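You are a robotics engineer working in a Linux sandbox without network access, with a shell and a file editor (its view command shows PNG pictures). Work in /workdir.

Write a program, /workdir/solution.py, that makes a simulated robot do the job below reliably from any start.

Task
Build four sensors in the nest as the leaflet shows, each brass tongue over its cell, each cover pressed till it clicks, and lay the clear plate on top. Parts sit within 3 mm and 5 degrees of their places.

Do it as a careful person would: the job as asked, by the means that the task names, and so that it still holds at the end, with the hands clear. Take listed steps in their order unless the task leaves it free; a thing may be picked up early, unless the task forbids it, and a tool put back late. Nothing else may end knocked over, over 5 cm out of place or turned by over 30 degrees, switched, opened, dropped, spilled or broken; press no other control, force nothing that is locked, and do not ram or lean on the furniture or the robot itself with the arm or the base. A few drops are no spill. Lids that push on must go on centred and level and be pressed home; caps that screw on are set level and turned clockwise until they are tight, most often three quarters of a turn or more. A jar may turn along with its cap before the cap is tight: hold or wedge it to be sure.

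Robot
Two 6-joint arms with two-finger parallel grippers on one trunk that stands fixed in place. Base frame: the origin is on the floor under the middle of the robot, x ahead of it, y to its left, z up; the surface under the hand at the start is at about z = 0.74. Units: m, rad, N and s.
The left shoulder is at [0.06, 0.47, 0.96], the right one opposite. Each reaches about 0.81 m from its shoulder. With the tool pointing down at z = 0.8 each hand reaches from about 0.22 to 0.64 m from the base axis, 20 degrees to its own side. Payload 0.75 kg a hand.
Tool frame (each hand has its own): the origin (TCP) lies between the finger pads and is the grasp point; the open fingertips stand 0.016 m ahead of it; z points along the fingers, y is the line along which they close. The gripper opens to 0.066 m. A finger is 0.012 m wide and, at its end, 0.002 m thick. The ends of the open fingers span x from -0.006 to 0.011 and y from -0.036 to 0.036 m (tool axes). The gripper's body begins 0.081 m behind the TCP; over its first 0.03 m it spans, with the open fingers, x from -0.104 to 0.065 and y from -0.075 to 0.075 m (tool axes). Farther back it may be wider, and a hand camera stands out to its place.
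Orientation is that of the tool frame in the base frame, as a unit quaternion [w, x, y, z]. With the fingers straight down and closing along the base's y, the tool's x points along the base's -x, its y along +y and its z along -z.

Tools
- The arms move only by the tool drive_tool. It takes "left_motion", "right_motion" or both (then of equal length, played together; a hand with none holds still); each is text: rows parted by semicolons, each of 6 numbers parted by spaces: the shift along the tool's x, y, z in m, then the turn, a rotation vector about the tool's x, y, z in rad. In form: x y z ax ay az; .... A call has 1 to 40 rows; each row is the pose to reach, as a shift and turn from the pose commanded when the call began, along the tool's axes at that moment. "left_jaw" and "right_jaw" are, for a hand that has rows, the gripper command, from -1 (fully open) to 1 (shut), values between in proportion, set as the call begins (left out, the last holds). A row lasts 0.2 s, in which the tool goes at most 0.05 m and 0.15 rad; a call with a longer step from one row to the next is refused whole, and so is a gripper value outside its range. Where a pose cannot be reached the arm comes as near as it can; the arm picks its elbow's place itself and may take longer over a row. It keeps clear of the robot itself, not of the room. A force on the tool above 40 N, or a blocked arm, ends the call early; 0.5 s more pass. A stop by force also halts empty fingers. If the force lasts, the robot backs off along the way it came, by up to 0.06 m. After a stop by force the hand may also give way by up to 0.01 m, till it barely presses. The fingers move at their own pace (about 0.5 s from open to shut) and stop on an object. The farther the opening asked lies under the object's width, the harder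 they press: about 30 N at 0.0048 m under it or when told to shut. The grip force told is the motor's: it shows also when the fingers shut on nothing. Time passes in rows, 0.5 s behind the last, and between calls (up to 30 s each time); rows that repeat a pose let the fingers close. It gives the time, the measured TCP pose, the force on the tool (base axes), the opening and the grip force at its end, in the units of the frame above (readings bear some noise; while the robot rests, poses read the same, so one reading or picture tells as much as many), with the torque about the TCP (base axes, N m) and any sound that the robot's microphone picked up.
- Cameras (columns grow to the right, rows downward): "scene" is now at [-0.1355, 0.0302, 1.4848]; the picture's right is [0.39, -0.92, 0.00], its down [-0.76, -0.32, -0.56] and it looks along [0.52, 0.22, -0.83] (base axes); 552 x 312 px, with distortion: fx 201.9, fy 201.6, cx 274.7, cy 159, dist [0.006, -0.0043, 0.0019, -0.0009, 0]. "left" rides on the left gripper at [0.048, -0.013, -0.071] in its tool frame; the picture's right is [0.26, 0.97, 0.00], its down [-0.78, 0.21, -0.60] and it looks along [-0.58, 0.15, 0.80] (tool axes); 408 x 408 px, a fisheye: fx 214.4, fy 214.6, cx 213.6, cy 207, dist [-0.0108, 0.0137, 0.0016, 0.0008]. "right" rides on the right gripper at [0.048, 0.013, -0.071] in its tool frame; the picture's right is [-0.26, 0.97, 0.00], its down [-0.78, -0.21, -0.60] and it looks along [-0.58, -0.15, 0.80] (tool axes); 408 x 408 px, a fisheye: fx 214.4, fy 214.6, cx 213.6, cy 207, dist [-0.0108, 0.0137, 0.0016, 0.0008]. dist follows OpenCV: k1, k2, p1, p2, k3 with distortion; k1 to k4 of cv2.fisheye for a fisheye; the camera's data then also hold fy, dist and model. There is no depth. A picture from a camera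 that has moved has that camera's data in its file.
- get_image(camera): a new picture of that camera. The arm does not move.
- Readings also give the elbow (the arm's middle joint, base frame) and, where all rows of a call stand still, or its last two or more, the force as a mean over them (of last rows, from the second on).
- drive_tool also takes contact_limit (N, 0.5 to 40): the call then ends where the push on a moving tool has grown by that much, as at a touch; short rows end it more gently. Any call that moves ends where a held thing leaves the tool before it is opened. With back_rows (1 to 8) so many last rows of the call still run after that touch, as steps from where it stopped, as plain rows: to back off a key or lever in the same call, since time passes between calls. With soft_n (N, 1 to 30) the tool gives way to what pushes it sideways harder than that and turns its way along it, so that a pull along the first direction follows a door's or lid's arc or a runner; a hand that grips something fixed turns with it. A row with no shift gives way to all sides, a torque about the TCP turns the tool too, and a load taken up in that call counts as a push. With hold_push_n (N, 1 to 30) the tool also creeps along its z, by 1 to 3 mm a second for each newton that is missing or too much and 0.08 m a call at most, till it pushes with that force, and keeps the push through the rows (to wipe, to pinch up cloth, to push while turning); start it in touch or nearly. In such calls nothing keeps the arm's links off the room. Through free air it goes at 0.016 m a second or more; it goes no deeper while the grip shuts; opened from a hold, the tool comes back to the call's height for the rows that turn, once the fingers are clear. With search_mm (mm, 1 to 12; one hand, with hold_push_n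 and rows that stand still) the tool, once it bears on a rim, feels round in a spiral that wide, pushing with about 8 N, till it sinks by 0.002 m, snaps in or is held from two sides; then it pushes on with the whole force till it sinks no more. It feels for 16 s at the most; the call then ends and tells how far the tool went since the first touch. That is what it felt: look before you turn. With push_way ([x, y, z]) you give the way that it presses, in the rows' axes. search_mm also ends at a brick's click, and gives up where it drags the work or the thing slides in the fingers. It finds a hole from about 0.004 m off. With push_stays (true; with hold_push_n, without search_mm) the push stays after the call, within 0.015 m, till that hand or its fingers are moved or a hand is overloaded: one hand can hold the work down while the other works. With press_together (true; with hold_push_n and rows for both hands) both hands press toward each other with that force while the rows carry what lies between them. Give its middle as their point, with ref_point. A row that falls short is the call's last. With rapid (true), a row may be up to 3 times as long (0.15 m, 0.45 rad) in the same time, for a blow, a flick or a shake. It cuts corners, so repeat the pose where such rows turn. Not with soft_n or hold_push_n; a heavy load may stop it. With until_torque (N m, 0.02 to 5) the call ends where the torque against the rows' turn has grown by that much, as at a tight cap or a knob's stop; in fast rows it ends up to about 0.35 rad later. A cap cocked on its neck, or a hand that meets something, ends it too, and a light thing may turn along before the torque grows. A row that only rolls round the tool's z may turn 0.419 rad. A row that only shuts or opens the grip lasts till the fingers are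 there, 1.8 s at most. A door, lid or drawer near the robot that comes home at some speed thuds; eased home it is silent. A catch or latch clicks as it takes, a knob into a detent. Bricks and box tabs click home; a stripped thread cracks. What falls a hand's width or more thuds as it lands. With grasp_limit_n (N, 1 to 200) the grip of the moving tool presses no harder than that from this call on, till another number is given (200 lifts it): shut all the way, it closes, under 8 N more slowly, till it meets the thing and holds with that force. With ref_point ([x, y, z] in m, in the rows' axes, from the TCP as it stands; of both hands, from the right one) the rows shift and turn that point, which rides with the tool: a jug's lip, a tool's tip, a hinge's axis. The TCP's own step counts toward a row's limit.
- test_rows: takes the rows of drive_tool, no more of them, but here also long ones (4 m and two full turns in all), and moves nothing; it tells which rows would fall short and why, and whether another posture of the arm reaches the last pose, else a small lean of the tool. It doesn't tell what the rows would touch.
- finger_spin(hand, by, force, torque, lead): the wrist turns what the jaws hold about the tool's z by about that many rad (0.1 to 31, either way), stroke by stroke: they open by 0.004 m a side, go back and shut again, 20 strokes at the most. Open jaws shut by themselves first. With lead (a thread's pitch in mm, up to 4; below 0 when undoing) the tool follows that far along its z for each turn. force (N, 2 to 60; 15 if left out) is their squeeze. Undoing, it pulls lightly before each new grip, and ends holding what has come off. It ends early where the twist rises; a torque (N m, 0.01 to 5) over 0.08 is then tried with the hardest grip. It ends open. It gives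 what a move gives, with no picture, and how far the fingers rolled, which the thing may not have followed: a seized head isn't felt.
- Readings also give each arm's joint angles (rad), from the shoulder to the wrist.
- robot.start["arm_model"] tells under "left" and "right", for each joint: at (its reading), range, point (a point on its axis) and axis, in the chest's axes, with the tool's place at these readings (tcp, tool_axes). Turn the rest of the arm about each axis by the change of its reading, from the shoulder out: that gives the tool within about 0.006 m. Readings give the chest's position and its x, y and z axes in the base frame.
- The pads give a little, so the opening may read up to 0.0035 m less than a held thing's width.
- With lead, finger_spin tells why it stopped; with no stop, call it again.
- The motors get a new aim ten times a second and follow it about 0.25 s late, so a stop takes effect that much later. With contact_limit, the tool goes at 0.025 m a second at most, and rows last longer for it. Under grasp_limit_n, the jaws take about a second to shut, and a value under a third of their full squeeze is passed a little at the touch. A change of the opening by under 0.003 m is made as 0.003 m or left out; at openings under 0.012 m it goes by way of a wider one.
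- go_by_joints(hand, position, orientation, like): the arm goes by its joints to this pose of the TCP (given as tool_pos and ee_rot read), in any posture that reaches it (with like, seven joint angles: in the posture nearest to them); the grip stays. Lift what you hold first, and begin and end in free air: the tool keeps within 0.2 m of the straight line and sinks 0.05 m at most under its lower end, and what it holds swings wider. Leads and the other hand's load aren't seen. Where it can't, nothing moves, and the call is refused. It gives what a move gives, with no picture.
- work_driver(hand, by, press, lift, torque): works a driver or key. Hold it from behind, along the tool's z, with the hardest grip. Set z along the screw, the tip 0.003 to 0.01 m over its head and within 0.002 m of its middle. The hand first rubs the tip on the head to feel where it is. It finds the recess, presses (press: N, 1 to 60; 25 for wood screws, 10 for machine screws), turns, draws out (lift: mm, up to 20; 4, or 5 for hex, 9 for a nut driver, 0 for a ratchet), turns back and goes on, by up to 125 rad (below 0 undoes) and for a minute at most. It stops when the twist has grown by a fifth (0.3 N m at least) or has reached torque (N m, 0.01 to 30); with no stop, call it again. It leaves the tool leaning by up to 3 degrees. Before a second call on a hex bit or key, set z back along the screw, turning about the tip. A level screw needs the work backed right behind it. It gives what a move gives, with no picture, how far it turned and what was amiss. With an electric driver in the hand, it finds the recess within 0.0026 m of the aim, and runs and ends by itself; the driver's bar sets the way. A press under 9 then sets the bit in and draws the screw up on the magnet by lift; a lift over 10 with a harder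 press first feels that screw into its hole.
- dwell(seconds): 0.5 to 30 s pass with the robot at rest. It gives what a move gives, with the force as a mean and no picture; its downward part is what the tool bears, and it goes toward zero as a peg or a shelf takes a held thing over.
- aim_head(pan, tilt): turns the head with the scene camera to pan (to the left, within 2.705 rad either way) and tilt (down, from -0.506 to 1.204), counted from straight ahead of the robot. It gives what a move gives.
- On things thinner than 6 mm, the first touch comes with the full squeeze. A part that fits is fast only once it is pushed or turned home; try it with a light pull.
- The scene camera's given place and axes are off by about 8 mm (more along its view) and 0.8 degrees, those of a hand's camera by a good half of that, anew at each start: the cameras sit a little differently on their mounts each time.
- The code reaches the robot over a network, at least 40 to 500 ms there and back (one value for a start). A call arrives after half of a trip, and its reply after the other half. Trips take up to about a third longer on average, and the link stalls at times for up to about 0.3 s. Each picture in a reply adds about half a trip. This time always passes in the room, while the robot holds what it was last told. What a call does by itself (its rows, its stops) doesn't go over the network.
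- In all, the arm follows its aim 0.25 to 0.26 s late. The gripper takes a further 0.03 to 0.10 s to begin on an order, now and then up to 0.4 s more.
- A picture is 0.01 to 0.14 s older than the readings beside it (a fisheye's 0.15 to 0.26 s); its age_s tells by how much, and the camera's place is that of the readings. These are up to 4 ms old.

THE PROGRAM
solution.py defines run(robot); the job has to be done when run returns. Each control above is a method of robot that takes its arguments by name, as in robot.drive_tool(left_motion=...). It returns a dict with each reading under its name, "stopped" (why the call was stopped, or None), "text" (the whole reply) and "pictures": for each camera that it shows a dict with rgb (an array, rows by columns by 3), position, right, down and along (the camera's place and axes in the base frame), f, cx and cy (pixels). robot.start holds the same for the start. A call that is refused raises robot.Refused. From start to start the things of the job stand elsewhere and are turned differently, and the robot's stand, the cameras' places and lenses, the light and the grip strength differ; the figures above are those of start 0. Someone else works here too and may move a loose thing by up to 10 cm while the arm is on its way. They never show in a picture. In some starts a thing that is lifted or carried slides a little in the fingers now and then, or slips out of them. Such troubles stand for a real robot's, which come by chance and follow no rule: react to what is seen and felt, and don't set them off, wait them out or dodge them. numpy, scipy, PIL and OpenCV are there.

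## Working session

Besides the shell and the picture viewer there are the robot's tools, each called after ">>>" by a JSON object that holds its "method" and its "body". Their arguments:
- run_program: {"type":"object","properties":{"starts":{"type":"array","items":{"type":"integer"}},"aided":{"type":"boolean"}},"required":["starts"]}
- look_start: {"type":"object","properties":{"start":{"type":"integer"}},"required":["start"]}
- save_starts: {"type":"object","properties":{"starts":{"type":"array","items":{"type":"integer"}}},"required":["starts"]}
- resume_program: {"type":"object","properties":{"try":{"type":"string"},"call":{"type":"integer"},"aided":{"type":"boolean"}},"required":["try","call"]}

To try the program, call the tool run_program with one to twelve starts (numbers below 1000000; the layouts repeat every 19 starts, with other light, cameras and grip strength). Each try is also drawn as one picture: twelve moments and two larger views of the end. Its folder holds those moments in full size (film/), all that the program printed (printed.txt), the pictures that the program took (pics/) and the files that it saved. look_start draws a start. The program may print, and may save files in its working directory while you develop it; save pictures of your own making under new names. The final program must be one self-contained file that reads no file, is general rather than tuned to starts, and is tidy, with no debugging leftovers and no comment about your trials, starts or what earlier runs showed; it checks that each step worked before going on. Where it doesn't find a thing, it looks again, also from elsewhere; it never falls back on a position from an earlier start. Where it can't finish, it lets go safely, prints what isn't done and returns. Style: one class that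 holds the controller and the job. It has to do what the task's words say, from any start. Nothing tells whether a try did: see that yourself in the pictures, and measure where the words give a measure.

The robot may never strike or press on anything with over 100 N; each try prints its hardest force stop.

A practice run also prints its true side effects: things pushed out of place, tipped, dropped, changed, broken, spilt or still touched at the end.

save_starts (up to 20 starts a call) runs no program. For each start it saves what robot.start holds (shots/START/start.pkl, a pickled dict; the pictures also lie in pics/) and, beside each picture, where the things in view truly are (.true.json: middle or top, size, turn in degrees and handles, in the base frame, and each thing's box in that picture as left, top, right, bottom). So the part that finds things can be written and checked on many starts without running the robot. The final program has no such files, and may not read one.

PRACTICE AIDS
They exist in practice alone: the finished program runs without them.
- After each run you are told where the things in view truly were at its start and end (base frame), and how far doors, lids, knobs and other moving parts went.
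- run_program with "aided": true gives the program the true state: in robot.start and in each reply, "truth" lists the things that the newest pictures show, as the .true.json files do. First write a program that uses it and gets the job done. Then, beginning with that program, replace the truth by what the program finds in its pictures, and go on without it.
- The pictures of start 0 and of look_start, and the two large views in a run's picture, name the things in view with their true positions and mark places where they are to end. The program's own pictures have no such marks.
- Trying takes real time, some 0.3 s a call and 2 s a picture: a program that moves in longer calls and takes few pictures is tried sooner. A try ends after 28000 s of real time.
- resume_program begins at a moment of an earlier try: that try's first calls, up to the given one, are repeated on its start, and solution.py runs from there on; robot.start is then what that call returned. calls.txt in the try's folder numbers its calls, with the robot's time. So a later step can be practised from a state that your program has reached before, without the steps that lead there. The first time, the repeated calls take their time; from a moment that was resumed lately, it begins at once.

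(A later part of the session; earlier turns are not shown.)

```bash
cd /workdir; cat src/a_geom.py src/b_shape.py src/c_vis.py
```

```text
"""Builds four sensors in the nest as the leaflet shows and lays the clear plate on top.

The arms' readings are several degrees off, so all fine work is done by sight: outline models of
the parts are fitted to the hand cameras' pictures, and a held part is steered relative to the seat
that shows in the same picture. Poses are 4 x 4 matrices; units are m, rad, N and s.
"""
from contextlib import suppress
from functools import lru_cache
from itertools import islice, product
from types import SimpleNamespace as Record

import cv2
import numpy as np
from scipy.optimize import least_squares
from scipy.spatial.transform import Rotation

MM = 0.001
DEG = np.pi / 180
UP = np.array([0.0, 0.0, 1.0])


# ---------------------------------------------------------------- poses

def pose(place=(0, 0, 0), turn=(0, 0, 0)):
    """The pose with this place and this rotation vector or matrix."""
    T = np.eye(4)
    T[:3, :3] = turn if np.ndim(turn) == 2 else cv2.Rodrigues(np.array(turn, float))[0]
    T[:3, 3] = place
    return T


def about(axis, angle):
    """A turn about the x, y or z axis (0, 1, 2)."""
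    T, a, b = np.eye(4), (axis + 1) % 3, (axis + 2) % 3
    T[a, a] = T[b, b] = np.cos(angle)
    T[b, a] = np.sin(angle)
    T[a, b] = -T[b, a]
    return T


def flat(x, y, z, yaw=0.0):
    return pose((x, y, z)) @ about(2, yaw)


def raised(T, height):
    return pose(UP * height) @ T


def inverse(T):
    return pose(-T[:3, 3] @ T[:3, :3], T[:3, :3].T)


def apply(T, points):
    return np.asarray(points) @ T[:3, :3].T + T[:3, 3]


def change(start, end):
    """The shift and rotation vector that lead from one pose to another, in the first one's axes."""
    T = inverse(start) @ end
    return np.r_[T[:3, 3], Rotation.from_matrix(T[:3, :3]).as_rotvec()]


def changed(T, step):
    return T @ pose(step[:3], step[3:])


def yaw_of(T):
    return np.arctan2(T[1, 0] - T[0, 1], T[0, 0] + T[1, 1])


def slope_of(T):
    return np.arccos(np.clip(T[2, 2], -1, 1))


def levelled(T):
    return flat(*T[:3, 3], yaw_of(T))


def nearest_half_turn(T, like):
    """Of the two poses of a thing that looks the same turned by half, the one more like another."""
    return T if T[:3, 0] @ like[:3, 0] > 0 else T @ about(2, np.pi)


def norm(v):
    return np.linalg.norm(v, axis=-1)


def unit(v):
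    return v / np.maximum(norm(v), 1e-12)[..., None]


# ---------------------------------------------------------------- the arms' kinematics

UPPER_ARM = np.array([0.05955, 0.0, 0.3])
FOREARM = 0.3
HAND = 0.1997
FLANGE = about(1, np.pi / 2)
DOWN = about(1, np.pi)
WRIST_REACH = 0.600
JOINT_LOW = np.array([-2.9, -1.7, 0.3, -2.0, 0.3, -2.97])
JOINT_HIGH = np.array([2.9, 1.15, 2.9, 2.0, 2.12, 2.97])
STIFFNESS = np.array([43, 265, 227, 15, 37, 15])


def tool_pose(arm, q):
    T = pose(arm.shoulder) @ about(2, arm.side * q[0]) @ about(1, q[1]) @ pose(UPPER_ARM)
    T = T @ about(1, q[2] - np.pi / 2) @ pose((FOREARM, 0, 0))
    T = T @ about(0, arm.side * q[3]) @ about(1, q[4]) @ about(0, arm.side * q[5])
    return T @ pose((HAND, 0, 0)) @ FLANGE


def joints_for(arm, T):
    """Joint angles (elbow up) for one tool pose or a stack of them; beyond reach the elbow is straight."""
    wrist = T[..., :3, 3] - HAND * T[..., :3, 2] - arm.shoulder
    d, upper = norm(wrist), norm(UPPER_ARM)
    heading = np.arctan2(wrist[..., 1], wrist[..., 0])
    rise = np.arcsin(wrist[..., 2] / d)
    first = rise + np.arccos(np.clip((upper ** 2 + d ** 2 - FOREARM ** 2) / (2 * upper * d), -1, 1))
    second = rise - np.arccos(np.clip((FOREARM ** 2 + d ** 2 - upper ** 2) / (2 * FOREARM * d), -1, 1))
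    lift = np.arctan2(UPPER_ARM[2], UPPER_ARM[0]) - first
    along = np.stack([np.cos(heading) * np.cos(second), np.sin(heading) * np.cos(second), np.sin(second)], -1)
    across = np.stack([-np.sin(heading), np.cos(heading), 0 * heading], -1)
    M = np.stack([along, across, np.cross(along, across)], -2) @ T[..., :3, :3] @ FLANGE[:3, :3].T
    return np.stack([arm.side * heading, lift, np.pi / 2 - second - lift,
                     arm.side * np.arctan2(M[..., 1, 0], -M[..., 2, 0]), np.arccos(np.clip(M[..., 0, 0], -1, 1)),
                     arm.side * np.arctan2(M[..., 0, 1], M[..., 0, 2])], -1)


def stretch(arm, T):
    """The distance from the shoulder to the wrist."""
    return norm(T[..., :3, 3] - HAND * T[..., :3, 2] - arm.shoulder)


def reachable(arm, T, spare=0.0):
    q = joints_for(arm, T) - arm.offset
    bend = q[..., 2] - np.arctan2(UPPER_ARM[0], UPPER_ARM[2])
    span = (norm(UPPER_ARM) + FOREARM) * np.cos(bend / 2)
    within = ((q > JOINT_LOW + 10 * spare) & (q < JOINT_HIGH - 10 * spare)).all(-1)
    return within & (np.maximum(span, stretch(arm, T)) < WRIST_REACH - spare)


def jacobian(arm, q, point):
    """How each joint shifts a point of the tool (rows 0 to 2) and turns it (rows 3 to 5), in base axes."""
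    T = tool_pose(arm, q) @ pose(point)
    J = np.array([change(T, tool_pose(arm, q + step) @ pose(point)) for step in np.eye(6) * 1e-5]).T * 1e5
    return np.vstack([T[:3, :3] @ J[:3], T[:3, :3] @ J[3:]])


# ---------------------------------------------------------------- shapes (given in mm)
# A shape is a set of convex solids and of points along their edges. Each point knows the way its
# edge runs, the two faces that meet there, how well it shows as an outline (rim) and as an inner
# edge (crease), and, if that is known, how the colour changes across it going outward (tint).

RED, GOLD, SHINY, DARK = (-0.7, 0.7, 0.3), (-0.7, -0.2, 0.9), (-0.8, -0.3, 0.4), (0.4, 0.4, 0.4)
FIELDS = ("at", "way", "face", "other", "out", "rim", "crease", "length", "tint")


def oblong(x0, x1, y0, y1, radius=0.0):
    corners = np.array([[x1, y1], [x0, y1], [x0, y0], [x1, y0]], float)
    if not radius:
        return corners
    centres = corners - radius * np.sign(corners - corners.mean(0))
    angles = (np.arange(4)[:, None] + np.linspace(0, 1, 5)) * np.pi / 2
    return (centres[:, None] + radius * np.stack([np.cos(angles), np.sin(angles)], -1)).reshape(-1, 2)


def circle(radius, x=0.0, sides=24):
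    angles = np.arange(sides) * 2 * np.pi / sides
    return radius * (1 + 3.3 / sides ** 2) * np.c_[np.cos(angles), np.sin(angles)] + (x, 0)


def ring(outline, z):
    return np.c_[outline, np.full(len(outline), z)]


def edge_points(start, end, face, other, rim, crease, tint, spacing):
    length = norm(end - start)
    count = np.maximum(1, np.round(length / (spacing * MM))).astype(int)
    i = np.repeat(np.arange(len(start)), count)
    share = (np.arange(len(i)) - np.repeat(np.cumsum(count) - count, count) + 0.5) / count[i]
    return Record(at=start[i] + (end - start)[i] * share[:, None], way=unit(end - start)[i], face=face[i],
                  other=other[i], out=unit(face + other)[i], rim=np.full(len(i), float(rim)),
                  crease=(crease * np.ones(len(start)))[i], length=(length / count)[i],
                  tint=np.tile(np.array(tint, float), (len(i), 1)), solids=[])


def loft(rings, T=np.eye(4), rim=1.0, crease=0.5, tint=(0, 0, 0), spacing=2.0):
    """The convex solid between two rings of corners."""
    V = np.array([apply(T, r * MM) for r in rings])
    W = np.roll(V, -1, 1)
    sides = unit(np.cross(W[1] - V[0], V[1] - W[0]))
    bottom, top = (np.tile(sign * unit(np.cross(V[k], W[k]).sum(0)), (len(sides), 1)) for k, sign in ((0, -1), (1, 1)))
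    face, other = np.vstack([bottom, sides, sides]), np.vstack([sides, top, np.roll(sides, 1, 0)])
    shape = edge_points(np.vstack([V[0], V[1], V[0]]), np.vstack([W[0], W[1], V[1]]), face, other,
                        rim, ((face * other).sum(1) < 0.8) * crease * rim, tint, spacing)
    normals, corners = np.vstack([sides, bottom[:1], top[:1]]), V.reshape(-1, 3)
    shape.solids = [Record(planes=np.c_[normals, -(corners @ normals.T).max(0)], corners=corners)]
    return shape


def prism(outline, z0, z1, T=np.eye(4), **look):
    return loft([ring(outline, z0), ring(outline, z1)], T, **look)


def mark(outline, z, T=np.eye(4), rim=2.0, tint=(0, 0, 0)):
    """A flat, coloured patch on a top face."""
    corners, up = apply(T, ring(outline, z + 0.1) * MM), np.tile(T[:3, 2], (len(outline), 1))
    shape = edge_points(corners, np.roll(corners, -1, 0), up, up, rim, rim, tint, 2.0)
    shape.out = np.cross(shape.way, T[:3, 2])
    return shape


def joined(shapes):
    return Record(solids=sum((s.solids for s in shapes), []),
                  **{name: np.concatenate([getattr(s, name) for s in shapes]) for name in FIELDS})


def moved_solids(solids, T):
    back = inverse(T)
    return [Record(planes=s.planes @ back, corners=apply(T, s.corners)) for s in solids]


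def moved(shape, T):
    copy = Record(**vars(shape))
    copy.at, copy.solids = apply(T, shape.at), moved_solids(shape.solids, T)
    for name in ("way", "face", "other", "out"):
        setattr(copy, name, getattr(shape, name) @ T[:3, :3].T)
    return copy


def brackets(half_x, half_y, thick, leg, z0, z1, T, rim):
    """Four L-shaped walls round the corners of a pocket."""
    walls = []
    for a, b in oblong(-1, 1, -1, 1):
        for along_x, along_y in ((leg, 0), (0, leg)):
            xs = sorted((a * (half_x - along_x), a * (half_x + thick)))
            ys = sorted((b * (half_y - along_y), b * (half_y + thick)))
            walls.append(prism(oblong(*xs, *ys), z0, z1, T, rim=rim))
    return walls


NEST_HEIGHT, NEST_HALF = 14 * MM, np.array([119.7, 84.3]) * MM
PIN_X, PIN_HEIGHT = 103 * MM, 42 * MM
POCKETS = [flat(x * 47.5 * MM, y * 33.4 * MM, 0, (1 - y) * np.pi / 2) for x, y in ((-1, 1), (1, 1), (-1, -1), (1, -1))]
ARROW = np.array([[3.9, 24.5], [3.9, 36.2], [9.3, 36.2], [0, 48.4], [-9.3, 36.2], [-3.9, 36.2], [-3.9, 24.5]])
ARROW_MIDDLE = np.array([0, 35.9 * MM, 0])
LEDGE, FLOOR, CELL_X, MODULE_X = 7.0, 9.7, -17.7, 15.15


def nest_shape():
    slab = prism(oblong(*np.outer(NEST_HALF, (-1, 1)).ravel() / MM), -14, 0, crease=1.0, spacing=3.0)
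    slab.rim, slab.crease = (weight * (slab.at[:, 2] > -0.1 * MM) for weight in (slab.rim, slab.crease))
    pieces = [slab] + [prism(circle(3.9, side * PIN_X / MM, 12), 0, 40.5, rim=0.5) for side in (-1, 1)]
    for pocket in POCKETS:
        pieces += [mark(ARROW, 0, pocket, tint=RED)] + brackets(37.7, 18.55, 2.4, 14, 0, 5, pocket, 0.5)
    return joined(pieces)


def shell_shape():
    pieces = [prism(oblong(-36.35, 36.35, -17.05, 17.05, 7.8), 0, LEDGE, crease=0.3),
              prism(oblong(-33.6, 33.6, -14.8, 14.8, 5.3), LEDGE, FLOOR, rim=0.3),
              mark(circle(7.15, CELL_X), FLOOR, tint=SHINY), prism(oblong(-8.9, 8.9, 17, 21.4), 1, 6.7, rim=0.3)]
    pieces += [prism(oblong(13.1, 15.1, -3.1, 3.1), FLOOR, FLOOR + 3, flat(CELL_X * MM, 0, 0, angle * DEG), rim=0.5)
               for angle in (45, 135, 225, 315)]
    pieces += brackets(12.15, 11.05, 1.7, 5.7, FLOOR, FLOOR + 3, pose((MODULE_X * MM, 0, 0)), 0.5)
    stem = pose((0, 18.6 * MM, 6 * MM)) @ about(0, 0.347 - np.pi / 2)
    pieces += [prism(circle(radius, sides=12), z0, z1, stem, rim=rim, crease=0)
               for radius, z0, z1, rim in ((6.75, 2, 22.7, 0.7), (6.35, 22.7, 30, 0.3), (3.5, 30, 40.7, 0.7))]
    return joined(pieces)


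def cell_shape():
    disc = prism(circle(12.15), 0, 5, crease=1.0)
    disc.rim *= np.where(disc.at[:, 2] > 0.1 * MM, 1.0, 0.3)
    return joined([disc])


def module_shape():
    board = prism(oblong(-13.25, 13.25, -11.7, 11.7), 3.5, 5.1, crease=0)
    foot = prism(oblong(-11, 11, -10, 10), 0, 3.5, rim=0.1)
    tongue = prism(oblong(-28.1, -8, -3.05, 3.05), 5.4, 6, crease=0, tint=GOLD)
    return joined([board, foot, prism(oblong(-0.8, 9.1, -7, 7), 5.1, 7.65), tongue])


def cover_shape():
    body = prism(oblong(-36.55, 36.55, -17.2, 17.2, 7.7), 0, 12, crease=0.7)
    return joined([body, mark(circle(1.9, sides=8), 12, tint=DARK)])


def plate_shape():
    sheet = prism(oblong(-114, 114, -39.9, 39.9), 0, 12, crease=1.0, spacing=4.0)
    holes = [mark(circle(5.1, side * PIN_X / MM, 12), 12, rim=1.0) for side in (-1, 1)]
    return joined([sheet, prism(circle(14.7), 12, 34.7, rim=2.0, crease=0.15)] + holes)


TIP = np.array([3.1 * MM, 0, 16 * MM])


@lru_cache(64)
def finger_shape(gap):
    """Both fingers, in tool axes."""
    pieces = []
    for side in (1, -1):
        half = gap / MM / 2
        rings = [np.array([[x1, side * (half + outer), z], [x0, side * (half + outer), z],
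                           [x0, side * (half + inner), z], [x1, side * (half + inner), z]])[::side]
                 for x0, x1, inner, outer, z in ((-23.3, 19.8, 5.7, 28.1, -44), (-1.7, 7.9, 0.15, 1.9, 15.75))]
        finger = loft(rings, crease=0, tint=DARK, spacing=1.5)
        finger.rim *= finger.at[:, 2] > -40 * MM
        root = prism(oblong(-27, 27, *sorted((side * (half + 3.5), side * (half + 31.5)))), -81, -45, rim=0, spacing=5)
        pieces += [finger, root]
    return joined(pieces)


SHAPES = dict(nest=nest_shape(), shell=shell_shape(), cell=cell_shape(), module=module_shape(),
              cover=cover_shape(), plate=plate_shape())
GRIPPER_BODY = joined([prism(oblong(*across), *along, spacing=5) for across, along in (
    ((-38, 42, -68, 68), (-115, -78)), ((38, 64, -26, 26), (-88, -63)), ((-106, -38, -44, 44), (-137, -96)))])
BODY_IN_VIEW = prism(oblong(-200, -60, -150, 150), -50, -42, spacing=100)


# ---------------------------------------------------------------- fitting shapes to pictures
# A view is a hand camera's picture with the camera's pose T, the picture's colour gradients and a
# mask (free) of the pixels that the gripper itself doesn't cover.

CONTRAST = np.array([[1 / 3, 1 / 3, 1 / 3], [1.5, -1.5, 0], [0.75, 0.75, -1.5]], np.float32)


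def make_view(picture):
    view = Record(rgb=picture["rgb"], focal=np.array([picture["f"], picture["fy"]]),
                  centre=np.array([picture["cx"], picture["cy"]]), bend=np.array(picture["dist"]), T=np.eye(4))
    smooth = cv2.GaussianBlur(view.rgb.astype(np.float32), (0, 0), 0.6)
    view.slopes = [cv2.Sobel(smooth, cv2.CV_32F, 1 - k, k, scale=1 / 8) for k in (0, 1)]
    rows, columns = np.indices(view.rgb.shape[:2])
    view.lit = np.hypot(columns - view.centre[0], rows - view.centre[1]) < 1.11 * view.focal[0]
    view.free, view.blurred, view.colours = view.lit, {}, colour_classes(view.rgb)
    return view


def to_pixels(view, points):
    """Where points given in the camera's axes show in its fisheye picture."""
    radius = np.maximum(norm(points[..., :2]), 1e-12)
    angle = np.arctan2(radius, points[..., 2])
    scale = angle * np.polyval([*view.bend[::-1], 1], angle ** 2) / radius
    return points[..., :2] * scale[..., None] * view.focal + view.centre


def project(view, points):
    return to_pixels(view, apply(inverse(view.T), points))


def on_plane(view, pixels, z):
    """Where the rays through these pixels meet the level plane at height z."""
    way = (np.asarray(pixels, float) - view.centre) / view.focal
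    angle = bent = norm(way)
    for _ in range(8):
        angle = bent / np.polyval([*view.bend[::-1], 1], np.minimum(angle, 1.2) ** 2)
    rays = np.concatenate([unit(way) * np.sin(angle)[..., None], np.cos(angle)[..., None]], -1) @ view.T[:3, :3].T
    return view.T[:3, 3] + rays * ((z - view.T[2, 3]) / np.minimum(rays[..., 2:], -0.02))


def sample(image, pixels, how=cv2.INTER_LINEAR):
    pixels = np.asarray(pixels, np.float32)
    grid = pixels.reshape(-1, pixels.shape[-2], 2)
    return cv2.remap(image, grid, None, how).reshape(pixels.shape[:-1] + image.shape[2:])


def is_free(view, pixels):
    return sample(view.free.astype(np.uint8), pixels, cv2.INTER_NEAREST) > 0


def silhouette(view, solids, margin):
    """The mask of the pixels that these solids cover, widened by some pixels."""
    mask = np.zeros(view.free.shape, np.uint8)
    for solid in solids:
        points = apply(inverse(view.T), solid.corners)
        hull = cv2.convexHull((points[:, :2] / np.maximum(points[:, 2:], 2 * MM)).astype(np.float32))[:, 0]
        rays = unit(ring(hull, 1.0))
        outline = rays[:, None] + (np.roll(rays, -1, 0) - rays)[:, None] * np.linspace(0, 1, 12)[:, None]
        cv2.fillPoly(mask, [np.round(to_pixels(view, outline.reshape(-1, 3))).astype(np.int32)], 1)
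    return cv2.dilate(mask, cv2.getStructuringElement(cv2.MORPH_ELLIPSE, (2 * margin + 1,) * 2)) > 0


def hidden(points, eye, solids):
    """Which points the solids hide from the eye."""
    covered = np.zeros(len(points), bool)
    distance, way = norm(eye - points), unit(eye - points)
    for solid in solids:
        middle = solid.corners.mean(0)
        near = np.flatnonzero(way @ unit(eye - middle) > np.sqrt(max(
            1 - (norm(solid.corners - middle).max() / norm(eye - middle)) ** 2, 0)) - 1e-4)
        height = points[near] @ solid.planes[:, :3].T + solid.planes[:, 3] + 0.05 * MM
        rate = way[near] @ solid.planes[:, :3].T
        meets = -height / np.where(np.abs(rate) < 1e-9, 1e-9, rate)
        enters = np.where(rate < 0, meets, 0).max(1, initial=0)
        leaves = np.minimum(np.where(rate >= 0, meets, 9).min(1), distance[near])
        covered[near] |= leaves - enters > 0.4 * MM
    return covered


def edges_in_view(view, shape, T, others=()):
    """The indices and weights of the shape's edge points that should show."""
    eye = apply(inverse(T), view.T[:3, 3])
    first, second = (((eye - shape.at) * face).sum(1) > 0 for face in (shape.face, shape.other))
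    weight = np.where(first != second, shape.rim, (first & second) * shape.crease)
    i = np.flatnonzero(weight > 0)
    i = i[is_free(view, project(view, apply(T, shape.at[i])))]
    i = i[~hidden(shape.at[i], eye, shape.solids)]
    i = i[~hidden(apply(T, shape.at[i]), view.T[:3, 3], others)]
    return i, weight[i]


def edge_pixels(view, shape, T, i):
    """Each edge point's pixel, outward normal there, length in pixels, and how its pixel moves with it."""
    seen = inverse(view.T) @ T
    points = apply(seen, shape.at[i])
    pixels = to_pixels(view, points)
    rate = (to_pixels(view, points[:, None] + 1e-5 * seen[:3, :3].T) - pixels[:, None]) * 1e5
    along, outward = (np.einsum("ni,nij->nj", way[i], rate) for way in (shape.way, shape.out))
    normal = unit(along)[:, ::-1] * (-1, 1)
    normal *= np.where((normal * outward).sum(1) < 0, -1, 1)[:, None]
    return pixels, normal, norm(along) * shape.length[i], rate


def edge_strength(slopes, pixels, normal, tint, how):
    """How strong an edge across the normal each pixel shows, and how well it runs the right way."""
    right, down = (sample(slope, pixels, how) for slope in slopes)
    across = right * normal[..., :1] + down * normal[..., 1:]
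    size, askew = norm(across @ CONTRAST.T), norm((down * normal[..., :1] - right * normal[..., 1:]) @ CONTRAST.T)
    strength = np.where(tint.any(-1), np.maximum((across * tint).sum(-1), 0), size)
    return strength, size ** 2 / (size ** 2 + 2 * askew ** 2 + 1e-6)


def match_edges(view, shape, T, i, reach):
    """How far along its normal each point finds its edge, how clear that is, and how the pose moves it."""
    pixels, normal, length, rate = edge_pixels(view, shape, T, i)
    steps = np.arange(-reach - 0.5, reach + 0.75, 0.5)
    strength, aligned = edge_strength(view.slopes, pixels[:, None] + steps[:, None] * normal[:, None],
                                      normal[:, None], shape.tint[i, None], cv2.INTER_CUBIC)
    before, here, after = strength[:, :-2], strength[:, 1:-1], strength[:, 2:]
    clear = here / (here + 6) * aligned[:, 1:-1] * (here >= before) * (here > after) * (here > 1.5)
    best = np.arange(len(i)), (clear * np.exp(-(steps[1:-1] / reach) ** 2)).argmax(1)
    curve = np.minimum(before[best] - 2 * here[best] + after[best], -1e-6)
    offset = steps[best[1] + 1] + 0.25 * np.clip((before[best] - after[best]) / curve, -1, 1)
    pull = np.einsum("nij,nj->ni", rate, normal)
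    return offset, clear[best], np.minimum(length, 4) / 3, np.c_[pull, np.cross(shape.at[i], pull)]


def spread(shift, lift, tilt, yaw):
    """The covariance of a pose with these deviations along and about its level and upright axes."""
    return np.diag(np.array([shift, shift, lift, tilt, tilt, yaw]) ** 2)


def fit(views, shape, T, cov, reaches=(4, 3, 2, 2), expected=None, others=(), slack=0.0):
    """Refines the pose T, expected with covariance cov; each camera may be off by slack."""
    expected, prior, size = T if expected is None else expected, np.linalg.inv(cov), 6 + 3 * len(views)
    for turn, reach in enumerate(reaches):
        if turn in (0, 2):
            shown = [edges_in_view(view, shape, T, others) for view in views]
            if sum(len(i) for i, _ in shown) < 8:
                return Record(T=T, cov=cov, score=0.0, amount=0.0)
            shifts = np.zeros(size - 6)
        rows = []
        for k, (view, (i, weight)) in enumerate(zip(views, shown)):
            if len(i):
                own = slice(3 * k, 3 * k + 3)
                offset, clear, share, rate = match_edges(view, shape, T @ pose(shifts[own]), i, reach)
                extra = np.zeros((len(i), size - 6))
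                extra[:, own] = rate[:, :3]
                rows.append(np.c_[offset, clear, share * weight, rate, extra])
        offset, clear, weight, *_ = (table := np.vstack(rows)).T
        J, step = table[:, 3:], np.zeros(size)
        hold = np.eye(size) / max(slack, 1e-7) ** 2
        hold[:6, :6] = prior
        for k in range(5):
            trust = weight * clear / (1 + ((offset - J @ step) / max(0.5, reach / (1.5 + k))) ** 2) ** 2
            trust = trust / max(0.5, reach / 4) ** 2
            system = J.T @ (J * trust[:, None]) + hold
            step = np.linalg.solve(system, J.T @ (trust * offset) - hold @ np.r_[change(expected, T), shifts])
        T, shifts = changed(T, step[:6]), shifts + step[6:]
    score = (weight * clear * np.exp(-(offset - J @ step) ** 2 / 0.8)).sum() / weight.sum()
    return Record(T=T, cov=np.linalg.inv(system)[:6, :6], score=score, amount=weight.sum())


def grid(*axes):
    """All combinations of (half range, step) along some axes."""
    ticks = [np.arange(-round(half / step), round(half / step) + 1) * step for half, step in axes]
    return np.stack(np.meshgrid(*ticks), -1).reshape(-1, len(axes))


def sweep(view, shape, T, shifts, blur, others=()):
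    """The edge strength under the shape's outline for each of these shifts (in base axes) of its pose."""
    i, weight = edges_in_view(view, shape, T, others)
    if len(i) < 8:
        return np.zeros(len(shifts))
    if blur not in view.blurred:
        view.blurred[blur] = [cv2.GaussianBlur(slope * view.free[..., None], (0, 0), blur) * (1 + blur)
                              for slope in view.slopes]
    _, normal, length, _ = edge_pixels(view, shape, T, i)
    total = np.cumsum(weight * np.minimum(length, 4))
    pick = np.searchsorted(total, (np.arange(100) + 0.5) / 100 * total[-1])
    pixels = project(view, apply(T, shape.at[i[pick]]) + shifts[:, None])
    strength, aligned = edge_strength(view.blurred[blur], pixels, normal[pick], shape.tint[i[pick]], cv2.INTER_LINEAR)
    return (strength / (strength + 10) * aligned).mean(1)


def search(view, shape, poses, shifts, blur=1.5, keep=3, others=()):
    """The few best, clearly different, among all these poses with all these shifts."""
    scores = np.array([sweep(view, shape, T, shifts, blur, others) for T in poses])
    marks, found, outlines = shape.at[::max(1, len(shape.at) // 12)], [], []
    for k in np.argsort(-scores.ravel())[:200]:
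        T = pose(shifts[k % len(shifts)]) @ poses[k // len(shifts)]
        outline = project(view, apply(T, marks))
        if all(norm(outline - other).mean() > 2.5 * blur for other in outlines):
            found.append(T)
            outlines.append(outline)
            if len(found) == keep:
                break
    return found


def best_of(fits):
    return max(fits, key=lambda result: result.score, default=Record(score=0.0, amount=0.0))
```

```bash
cd /workdir; cat src/d_find.py src/e_plan.py
```

```text
# ---------------------------------------------------------------- finding things by colour

MAT_HEIGHT = 0.75
CLEAR_SIGHT = np.array([-np.sin(0.22), 0, np.cos(0.22)])
SURVEY = ((0.46, 0.44, -1.57, 0), (0.46, 0.24, -1.57, 0), (0.46, 0.04, -1.57, 0),
          (0.58, 0.14, 0, 0), (0.58, 0.36, 0, 0), (0.36, 0.34, 0, 0), (0.35, 0.08, 0.4, 0))
CALIBRATION_VIEWS = ((0.2, -2.2, 0.1), (0.17, -1.0, 0.55), (0.17, 0.1, 0.0), (0.17, 1.1, 0.55), (0.2, 2.3, 0.1))
ALL_ROUND = ((0.2, -1.8, 0.0), (0.2, 0.0, 0.0), (0.2, 1.8, 0.0), (0.17, 0.0, 0.45))
CLOSE_VIEWS = ((0.12, 1.6, 0.35), (0.12, -1.6, 0.35), (0.12, 0.0, 0.6))


def whiten(cov):
    return np.linalg.inv(np.linalg.cholesky(cov))


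def red_marks(view, z):
    """The middles of the red patches on the plane at height z that are as large as the nest's arrows."""
    r, g, b = np.moveaxis(cv2.GaussianBlur(view.rgb.astype(np.float32), (0, 0), 0.8), -1, 0)
    red = (r - 2 * g + b > 0.1 * (r + g + b) + 6) & (r > 1.25 * g) & (r > b) & view.free
    marks = []
    for outline in cv2.findContours(red.astype(np.uint8), cv2.RETR_EXTERNAL, cv2.CHAIN_APPROX_NONE)[0]:
        points = on_plane(view, outline[:, 0], z)
        moments = cv2.moments((points[:, :2] / MM).astype(np.float32))
        if 50 < moments["m00"] < 450 and norm(points - view.T[:3, 3]).max() < 0.42:
            marks.append((moments["m00"], np.array([moments["m10"], moments["m01"], 0]) / moments["m00"] * MM + z * UP))
    return [middle for _, middle in sorted(marks, key=lambda m: -m[0])[:6]]


MAT, WOOD, GREEN, BRASS, GREY, BLACK, GLARE = range(7)
HUES = np.array([[-0.55, 0.0], [0.25, -0.38], [-0.55, -0.62], [0.2, -0.95], [0.0, 0.02]], np.float32)


def colour_classes(rgb):
    """Each pixel's colour class, after balancing the picture's cast and brightness on the mat."""
    smooth = cv2.GaussianBlur(rgb.astype(np.float32), (0, 0), 0.8) + 6
    hue, light = np.log(smooth[..., ::2] / smooth[..., 1:2]), smooth[..., 1]
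    teal = (hue[..., 0] < -0.25) & (hue[..., 1] - hue[..., 0] > 0.25) & (light > 50)
    level = 150
    if teal.sum() > 1000:
        hue, level = hue + np.clip(HUES[MAT] - np.median(hue[teal], 0), -0.15, 0.15) * (0.6, 1), np.median(light[teal])
    classes = norm(hue[..., None, :] - HUES).argmin(-1).astype(np.uint8)
    classes[(light < 0.6 * level) & ((classes == GREY) | (light < 0.22 * level))] = BLACK
    classes[smooth.min(-1) > 215] = GLARE
    return classes


def patch(x0, x1, y0, y1, z, *colours):
    """Points on a top face, with the colour classes that it may show."""
    points = grid((0.5, 0.25), (0.5, 0.25)) * (x1 - x0, y1 - y0) + ((x0 + x1) / 2, (y0 + y1) / 2)
    return ring(points, z) * MM, colours


# For each kind of part: the score of a sure fit and the least that counts as a find; how many there
# are; the height at which it usually rests over the mat; the step and the reach of a search; the turn
# after which it looks the same and the step of the turns tried; the blob that betrays it (height,
# inner and outer radius, worth of each colour class); its paint.
KINDS = dict(
    plate=Record(sure=0.33, least=0.3, count=1, rest=8 * MM, grain=3 * MM, reach=9 * MM, period=180, turn=3,
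                 blob=(30, 12, 30, {BLACK: 1}),
                 paint=[patch(-8, 8, -8, 8, 34, BLACK), patch(24, 100, -30, 30, 12, MAT, GREY, WOOD, GLARE),
                        patch(-100, -24, -30, 30, 12, MAT, GREY, WOOD, GLARE)]),
    shell=Record(sure=0.33, least=0.32, count=4, rest=0, grain=4 * MM, reach=24 * MM, period=360, turn=10,
                 blob=(8, 15, 50, {BLACK: 1, GREY: 0.6, BRASS: 1}),
                 paint=[patch(-21, -14, -3.5, 3.5, FLOOR, BRASS, WOOD, GLARE), patch(7, 22, -8, 8, FLOOR, BLACK, GREY),
                        patch(-7, -2, -11, 11, FLOOR, BLACK, GREY)]),
    cover=Record(sure=0.55, least=0.5, count=4, rest=0, grain=4 * MM, reach=24 * MM, period=180, turn=10,
                 blob=(11, 15, 46, {GREY: 1, GLARE: 0.9, BLACK: 0.7}),
                 paint=[patch(x - 6, x + 6, -11, 11, 12, GREY, GLARE, BLACK) for x in (-19, 19)]),
    module=Record(sure=0.3, least=0.25, count=4, rest=0, grain=2.2 * MM, reach=11 * MM, period=360, turn=15,
                  blob=(5, 12, 28, {GREEN: 1.6, BRASS: 1, GLARE: 0.5, GREY: 0.2}),
                  paint=[patch(-10, 10, y - 0.5, y + 0.5, 5.1, GREEN, GLARE) for y in (-9.3, 9.3)]
                  + [patch(-25, -14, -1, 1, 6, BRASS, WOOD, GLARE)]),
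    cell=Record(sure=0.5, least=0.48, count=4, rest=8 * MM, grain=2 * MM, reach=10 * MM, period=1, turn=1,
                blob=(12, 10, 21, {GREY: 1, GLARE: 1, BLACK: 1, WOOD: 0.9}),
                paint=[patch(-7, 7, -7, 7, 5, GREY, GLARE, BLACK, WOOD)]))

MAP_STEP = 2 * MM
MAP = np.stack(np.meshgrid(np.arange(0.2, 0.76, MAP_STEP), np.arange(-0.64, 0.64, MAP_STEP), indexing="ij"), -1)
LEVEL = [np.eye(4)]
TILTS, SLIGHT_TILTS = ([about(2, way) @ about(0, angle * DEG) @ about(2, -way)
                        for angle in angles for way in np.arange(8) * np.pi / 4] for angles in ((22, 45), (3, 9)))


def sharpness(view, points):
    """How finely a view shows a level surface at these points, in pixels per square mm."""
    way = view.T[:3, 3] - points
    upright = way[..., 2] / norm(way)
    return (view.focal[0] * MM / norm(way)) ** 2 * upright * (upright > 0.45) * is_free(view, project(view, points))


def colour_map(views, z):
    """The share of each colour class on the level plane at height z; all zero where no view shows it."""
    points = np.dstack([MAP, np.full(MAP.shape[:2], z)])
    shares = np.zeros(MAP.shape[:2] + (GLARE + 1,), np.float32)
    for view in views:
        fine = sharpness(view, points)
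        classes = sample(view.colours, project(view, points), cv2.INTER_NEAREST)
        shares += np.eye(GLARE + 1, dtype=np.float32)[classes] * (fine ** 2 * (fine > 0.2))[..., None]
    return shares / np.maximum(shares.sum(-1, keepdims=True), 1e-9)


def map_cell(points):
    cells = np.round((points[..., :2] - MAP[0, 0]) / MAP_STEP).astype(int)
    return tuple(np.clip(cells[..., k], 0, MAP.shape[k] - 1) for k in (0, 1))


def map_outline(solids):
    """The map's cells over which these solids stand."""
    mask = np.zeros(MAP.shape[:2], np.uint8)
    for solid in solids:
        cells = np.round((solid.corners[:, :2] - MAP[0, 0]) / MAP_STEP)[:, ::-1].astype(np.int32)
        cv2.fillConvexPoly(mask, cv2.convexHull(cells), 1)
    return mask > 0


def map_distance(mask):
    """Each cell's distance from the masked ones."""
    return cv2.distanceTransform((~mask).astype(np.uint8), cv2.DIST_L2, 5) * MAP_STEP


def opened(mask, size):
    """The mask without its specks."""
    return cv2.morphologyEx(mask.astype(np.uint8), cv2.MORPH_OPEN, np.ones((size, size), np.uint8))


def mat_outline(shares):
    """The map's cells inside the mat's edge."""
    teal = opened(shares[..., MAT] > 0.6, 7)
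    box = cv2.boxPoints(cv2.minAreaRect(cv2.findNonZero(teal)))
    return cv2.fillConvexPoly(np.zeros_like(teal), np.round(box).astype(np.int32), 1) > 0


def blobs(views, kind, ground, allowed):
    """The places where the colours hint at a part of this kind, the likeliest first."""
    height, inner, outer, worth = KINDS[kind].blob
    value = colour_map(views, ground + height * MM) @ np.array([worth.get(c, 0) for c in range(GLARE + 1)], np.float32)
    distance = norm(grid((outer + 4, 2), (outer + 4, 2))).reshape(2 * round(outer / 2 + 2) + 1, -1)
    core, halo = distance <= inner, np.abs(distance - outer) <= 4
    within, around = (cv2.filter2D(value * allowed, -1, mask / mask.sum()) for mask in (core, halo))
    response, places = within - 0.8 * around, []
    while response.max() > 0.15 and len(places) < 14:
        place = MAP[np.unravel_index(response.argmax(), response.shape)]
        places.append(np.r_[place, ground + height * MM])
        response[norm(MAP - place) < outer * MM] = 0
    return places


def paint_match(views, kind, T):
    """The share of a part's patches that show their colours."""
    shares = []
    for points, colours in KINDS[kind].paint:
        pixels = [(view, project(view, apply(T, points))) for view in views]
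        seen = np.concatenate([sample(view.colours, p, cv2.INTER_NEAREST)[is_free(view, p)] for view, p in pixels])
        shares.append(np.isin(seen, colours).mean() if len(seen) else 0.7)
    return np.mean(shares)


def shows_print(view, T):
    """Whether the face of a cell at this pose shows fine dark lettering, as only its plus side does."""
    spots = grid((12, 0.5), (12, 0.5))
    face = sample(view.rgb, project(view, apply(T, ring(spots, 5) * MM)), cv2.INTER_CUBIC).mean(-1).reshape(49, 49)
    face = cv2.GaussianBlur(face, (0, 0), 1.0)
    blank = cv2.morphologyEx(face, cv2.MORPH_CLOSE, cv2.getStructuringElement(cv2.MORPH_ELLIPSE, (7, 7)))
    return np.percentile(((blank - face) / (blank + 30)).ravel()[norm(spots) < 8], 85) > 0.011


def judged(result, views, kind, trust=0.3):
    """Weighs a fit's score, but for a share taken on trust, by the part's colours; lowers it if seen edge on."""
    facing = np.array([unit(view.T[:3, 3] - result.T[:3, 3]) @ result.T[:3, 2] for view in views])
    paint = paint_match([view for view, f in zip(views, facing) if f >= facing.max() - 0.3], kind, result.T)
    result.score *= (trust + (1 - trust) * paint) * np.clip(facing.max() / (0.55 if kind == "cell" else 0.3), 0, 1) ** 2
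    return result


def identify(views, kind, place, ground, tilts):
    """The best fit of a part of this kind round a place, in the views that show it best."""
    traits, shape = KINDS[kind], SHAPES[kind]
    around = place + ring(circle(traits.blob[2] * 0.7 * MM, sides=8), 0)
    worth = [sharpness(view, around).mean() * (sharpness(view, around) > 0).mean() ** 2 for view in views]
    views = [views[k] for k in np.argsort(worth)[::-1][:3] if worth[k] > 0.3 * max(worth)]
    upright = tilts is LEVEL
    middle = pose(-UP * (place[2] - ground - traits.rest))
    poses = [pose(place) @ tilt @ about(2, yaw * DEG) @ middle for tilt in tilts
             for yaw in np.arange(0, traits.period, traits.turn * (1 if upright else 1.5))]
    cov = spread(10 * MM, 6 * MM, 0.02 if upright else 0.3, 0.2)
    fits = []
    for view in views[:2 if upright else 1]:
        sight = place - view.T[:3, 3]
        steps = grid(*[(traits.reach, traits.grain)] * 2, (10 * MM * (norm(sight) < 0.17), 10 * MM))
        shifts = steps * (1, 1, 0) + steps[:, 2:] * sight / sight[2]
        blur = round(0.55 * traits.grain * view.focal[0] / norm(sight) * 2) / 2
        for T in search(view, shape, poses, shifts, blur, 2 if upright else 6):
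            T = fit([view], shape, T, cov, (2 * blur + 2, 2 * blur + 1, blur + 2, 3)).T
            along = grid((16 * MM, 2 * MM)) * unit(T[:3, 3] - view.T[:3, 3])
            T = pose(along[sum(sweep(other, shape, T, along, 2.0) for other in views).argmax()]) @ T
            fits.append(judged(fit(views, shape, T, cov, (6, 4, 3, 2, 2), slack=2 * MM), views, kind))
    if not upright and best_of(fits).score > 0.5 * traits.least:
        centre = pose(UP * traits.blob[0] * MM / 2)
        starts = [levelled(best_of(fits).T @ centre) @ tilt @ inverse(centre) for tilt in TILTS[:8]]
        fits += [judged(fit(views, shape, T, cov, slack=2 * MM), views, kind) for T in starts]
    for view in views:
        view.blurred.clear()
    return best_of(fits)


# ---------------------------------------------------------------- grips, seats and clearances

WIDEST, OPEN_WIDE, OPEN_NARROW, OPEN_TIGHT = 66 * MM, 10 * MM, 5 * MM, 3.5 * MM
OPEN_GRIPPER = joined([GRIPPER_BODY, finger_shape(WIDEST)])
PARKED = dict(left=pose((0.33, 0.52, 0.95)) @ DOWN, right=pose((0.33, -0.52, 0.95)) @ DOWN)
MAT_THICKNESS, POST_RADIUS = 11 * MM, 11.5 * MM
TRUNK_FRONT, TRUNK_TOP = 0.162, 0.86
TOPPLE = 110 * DEG
BODY_CORNERS = np.vstack([solid.corners - (0, 0, back) for solid in GRIPPER_BODY.solids for back in (0, 0.04)])

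# Where each part sits (a shell in its pocket, the plate on the nest, the rest in the shell), how far
# over that place it meets its guides, how much play these leave, and its weight.
SEATS = dict(shell=Record(T=np.eye(4), entry=5 * MM, play=1.5 * MM, weight=0.3),
             cell=Record(T=pose((CELL_X * MM, 0, FLOOR * MM)), entry=3 * MM, play=1.0 * MM, weight=0.0),
             module=Record(T=pose((MODULE_X * MM, 0, FLOOR * MM)), entry=3 * MM, play=1.0 * MM, weight=0.0),
             cover=Record(T=pose((0, 0, 9.3 * MM)), entry=3 * MM, play=1.0 * MM, weight=0.1),
             plate=Record(T=pose((0, 0, 20.5 * MM)), entry=21.5 * MM, play=1.5 * MM, weight=2.5))
COVER_HOME = pose((0, 0, 8 * MM))
HALF_SIZES = dict(shell=(36, 17), cell=(12, 12), module=(11, 10), cover=(36, 17), plate=(103, 20))
ENDS = {kind: np.array([[-x, 0, 0], [x, 0, 0], [0, -y, 0], [0, y, 0]]) * MM for kind, (x, y) in HALF_SIZES.items()}


def misplacement(kind, seat, T):
    """How far the ends and sides of a part lie from their places, along the axes of its guides."""
    miss = apply(inverse(seat) @ T, ENDS[kind]) - ENDS[kind]
    if kind == "cell":
        miss[:, :2] = apply(inverse(seat @ about(2, np.pi / 4)), T[:3, 3])[:2]
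    return miss


def make_grips(width, turns, height, steepest=45, rough=False):
    """Tool poses in a part's axes: the pads' lowest point at this height, the tool leaning about the closing line."""
    grips = []
    for turn in turns:
        for lean in np.arange(-steepest, steepest + 1, 5) * DEG:
            corner = TIP + (4.8 * MM * np.clip(lean / 0.4, -1, 1), 0, 0)
            z = (height - min(2.5 * abs(lean), 1.3)) * MM + (4.8 * MM - abs(corner[0] - TIP[0])) * abs(np.sin(lean))
            T = flat(0, 0, z, turn * DEG) @ about(1, -lean) @ DOWN @ pose(-corner)
            cost = 3 * rough + ((lean + 0.15) / 0.5) ** 2 + (max(lean - 0.35, 0) / 0.15) ** 2
            grips.append(Record(T=T, held=T, width=width * MM, rough=rough, cost=cost))
    return grips


def shifted(grip, x, y, cost):
    T = pose((x * MM, y * MM, 0)) @ grip.T
    return Record(T=T, held=T, width=grip.width, rough=grip.rough, cost=grip.cost + cost)


def beside_stem(grips, level):
    """These grips, shifted to either side until the fingers clear the shell's stem, which lies lower by level."""
    edges = np.vstack([np.linspace((x0, 0, 15.75), (x1, 0, -44), 80) for x0, x1 in ((-1.7, -23.3), (7.9, 19.8))]) * MM
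    beside = []
    for grip in grips:
        x, _, z = (apply(grip.T, edges) / MM + level * UP).T
        for side in (-1, 1):
            shift = 3.5 + max((half - side * x[z < top]).max(initial=0) for half, top in ((8.9, 8), (6.75, 18.5)))
            if shift < 25:
                beside.append(shifted(grip, side * shift, 0, (shift / 25) ** 4))
    return beside


def askew(grips):
    """These grips at a slant to the long sides of a part, which turns square as the fingers shut."""
    slanted = []
    for grip, slant in product(grips, np.array([-32, -20, 20, 32]) * DEG):
        middle = apply(grip.T, TIP)
        if abs(middle[0]) + grip.width / 2 * np.tan(abs(slant)) < 32 * MM:
            slanted.append(Record(T=pose(middle) @ about(2, slant) @ pose(-middle) @ grip.T, held=grip.T, rough=True,
                                  width=grip.width + 26 * MM * abs(slant), cost=grip.cost + 2.5 + 5 * slant ** 2))
    return slanted


GRIPS = dict(
    shell=beside_stem(make_grips(34, (0, 180), 3.4), 0),
    cell=(make_grips(24.5, range(0, 360, 90), 2.0)
          + make_grips(24.5, [turn for turn in range(0, 360, 30) if turn % 90], 2.0, rough=True)),
    module=(make_grips(23, (0, 180), 2.0) + make_grips(34.7, (48.5, 131.5, 228.5, 311.5), 2.0, rough=True)
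            + [shifted(grip, 0, y, 1)
               for grip in make_grips(26.5, (90, 270), 2.0, 10, rough=True) for y in (-10.5, 10.5)]),
    cover=beside_stem(make_grips(34, (0, 180), 4.5), LEDGE),
    plate=make_grips(30, range(0, 360, 15), 17, 55),
    pin=make_grips(8, range(0, 360, 15), 24))
GRIPS["shell"] += askew(GRIPS["shell"])
GRIPS["cover"] += askew([shifted(grip, x, 0, abs(x) / 30)
                         for grip in make_grips(34, (0, 180), 3.5) for x in (-21, 0, 21)])


def approach_axes(T):
    """Axes for coming down on a grip: the second is its closing line, the third as near upright as can be."""
    level = unit(np.cross(T[:3, 1], UP))
    return np.c_[level, T[:3, 1], np.cross(level, T[:3, 1])]


def backed_off(T, distance):
    return pose(approach_axes(T)[:, 2] * distance) @ T


def pressing_poses(arm, point):
    """Tool poses, with their costs, that put the shut fingers' end on a point and lean only in the arm's plane."""
    outward = np.arctan2(*(point - arm.shoulder)[1::-1])
    for lean in np.arange(0, 0.9, 0.05):
        for turn in (0, np.pi / 2, -np.pi / 2):
            corner = TIP + (4.8 * MM * min(lean / 0.1, 1) * np.cos(turn), 0, 0)
            T = flat(*point, outward) @ about(1, -lean) @ DOWN @ about(2, turn) @ pose(-corner)
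            yield T, lean ** 2 + 0.2 * abs(turn)


def shoves(kind, T):
    """Pushes on a part's sides: the point pushed, the way out from it, the finger's way and where the part ends."""
    half = SHAPES[kind].solids[0].corners.max(0) * (1, 1, 0)
    gyration = (0.6 * norm(half)) ** 2
    for side, aside, slant, length in product(range(4), (-0.65, 0, 0.65), (-0.5, 0, 0.5), (0.022, 0.04)):
        facing, after = about(2, side * np.pi / 2), T
        point, way = apply(facing, (1, aside, 0)) * half, -length * (levelled(T) @ facing @ about(2, slant))[:3, 0]
        for _ in range(10):
            step = way @ after[:3, :3] * (0.1, 0.1, 0)
            slide = (gyration * step + point * (point @ step)) / (gyration + point @ point)
            after = after @ pose(slide, np.cross(point, slide) / gyration)
        yield Record(point=apply(T, point), out=(levelled(T) @ facing)[:3, 0], way=way, after=after)


def toppled(grip):
    """The tool's pose once it has swung the held cell well past upright, about the closing line."""
    return pose(turn=-grip.T[:3, 1] * np.sign(grip.T[2, 0]) * TOPPLE) @ pose(-2.5 * MM * UP) @ grip.T


def look_alikes(kind, T):
    """The poses in which a part looks the same."""
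    turns = dict(cell=range(0, 360, 15), cover=(0, 180), plate=(0, 180)).get(kind, (0,))
    return [T @ about(2, turn * DEG) for turn in turns]


def strain(arm, T):
    """The cost of working at these tool poses: high when rolled or near the arm's limits or the trunk."""
    within = reachable(arm, T, 2 * MM) & reachable(arm, pose(UP * 0.02) @ T, 1 * MM)
    q = joints_for(arm, T)
    cost = (np.maximum(stretch(arm, T) - 0.57, 0) / 0.022) ** 2 + (T[..., 2, 1] / 0.35) ** 2
    cost += (q[..., 3] / 1.3) ** 6 + (np.maximum(0.6 - q[..., 4], 0) / 0.15) ** 2 + (q[..., 5] / 3) ** 6
    corners = T[..., :3, :3] @ BODY_CORNERS.T + T[..., :3, 3:]
    off_trunk = (corners[..., 0, :] - TRUNK_FRONT + np.maximum(corners[..., 2, :] - TRUNK_TOP, 0)).min(-1)
    return np.where(within & (off_trunk > 0), cost + (np.maximum(0.035 - off_trunk, 0) / 0.008) ** 2, np.inf)


def assorted(ranked, count):
    """So many of a ranked list: the first ones, and ever fewer of the later ones."""
    ranks = np.geomspace(count / 2, max(len(ranked), count) + count / 2 - 1, count) - count / 2
    return [ranked[k] for k in np.unique(np.maximum(np.round(ranks).astype(int), np.arange(count))) if k < len(ranked)]


def drawn_in(arm, T):
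    """The pose, drawn toward the shoulder as far as the arm's reach demands."""
    inward = unit((arm.shoulder - T[:3, 3] + HAND * T[:3, 2]) * (1, 1, 0))
    for distance in np.arange(0, 0.2, 1 * MM):
        if reachable(arm, pose(inward * distance) @ T):
            return pose(inward * distance) @ T
    return T


def depth_gap(points, solids, most):
    """The least distance of the points from the solids, negative inside them, up to a bound."""
    for solid in solids:
        low, high = solid.corners.min(0) - most, solid.corners.max(0) + most
        near = points[((points > low) & (points < high)).all(1)]
        most = (near @ solid.planes[:, :3].T + solid.planes[:, 3]).max(1).min(initial=most)
    return most


def distance_between(mover, T, fixed, most=0.012):
    points, solids = apply(T, mover.at), moved_solids(mover.solids, T)
    low, high = points.min(0) - most, points.max(0) + most
    near = [s for s in fixed.solids if (s.corners.max(0) > low).all() and (s.corners.min(0) < high).all()]
    inside = fixed.at[((fixed.at > low) & (fixed.at < high)).all(1)]
    return min(depth_gap(points, near, most), depth_gap(inside, solids, most))


def keeps_clear(T, gap, obstacles, graze=0.0):
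    """Whether the open gripper keeps clear of the obstacles, or only grazes them, at this pose and just above it."""
    return all(distance_between(finger_shape(round(gap, 3)), S, obstacles) > 0.5 * MM - graze
               and distance_between(GRIPPER_BODY, S, obstacles) > 7 * MM - 2 * graze
               for S in (T, backed_off(T, 5 * MM)))


@lru_cache
def shell_placings(pocket):
    """The tool poses, in the nest's axes, that can set a shell in a pocket beside the other three, and their costs."""
    full = joined([SHAPES["nest"]] + [moved(SHAPES["shell"], other) for other in POCKETS])
    placings = [(raised(POCKETS[pocket], 3 * MM) @ grip.T, grip) for grip in GRIPS["shell"] if not grip.rough]
    placings = [(T, grip.cost) for T, grip in placings if keeps_clear(T, grip.width + OPEN_NARROW, full)]
    return tuple(map(np.array, zip(*placings)))


def hardship(arms, nests, doubt):
    """For each pose of the nest, known to within a doubt, the cost of working in its least handy pocket."""
    nests = np.array([[pose((doubt, 0, 0)) @ T @ about(2, way * doubt * 10) for way in (-1, 1)] for T in nests])
    costs = [np.min([strain(arm, nests[:, :, None] @ tools) + extra for arm in arms], (0, 3))
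             for tools, extra in map(shell_placings, range(len(POCKETS)))]
    return np.minimum(np.max(costs, (0, 2)), 100)


def droop(arm, q):
    """How far each joint sags under its load, and by how much more it trails through friction."""
    lever = -jacobian(arm, q, (0, 0, -0.11))[2]
    sag = lever * (0, 0.043, 0.033, 0.2, 0.023, 0)
    if arm.held is not None:
        sag = sag - jacobian(arm, q, TIP)[2] * SEATS[arm.held.kind].weight / STIFFNESS
    return sag, np.array([0.0045, 0.0015, 0.006, 0.001, 0.0, 0.003]) + np.abs(lever) * (0, 0.022, 0, 0, 0, 0)


def within_reach(q):
    return np.clip(q, JOINT_LOW + (0, 0, 0.13, 0, 0, -0.05), JOINT_HIGH + 0.05)


def slide_spread(held, deviations):
    """The covariance of a held part's pose, from deviations along and about the tool's axes at the fingertips."""
    X = pose(-TIP) @ held
    A = np.kron(np.eye(2), X[:3, :3].T)
    A[:3, 3:] = X[:3, :3].T @ np.cross(np.eye(3), X[:3, 3]).T
    return A @ np.diag(np.square(deviations)) @ A.T
```

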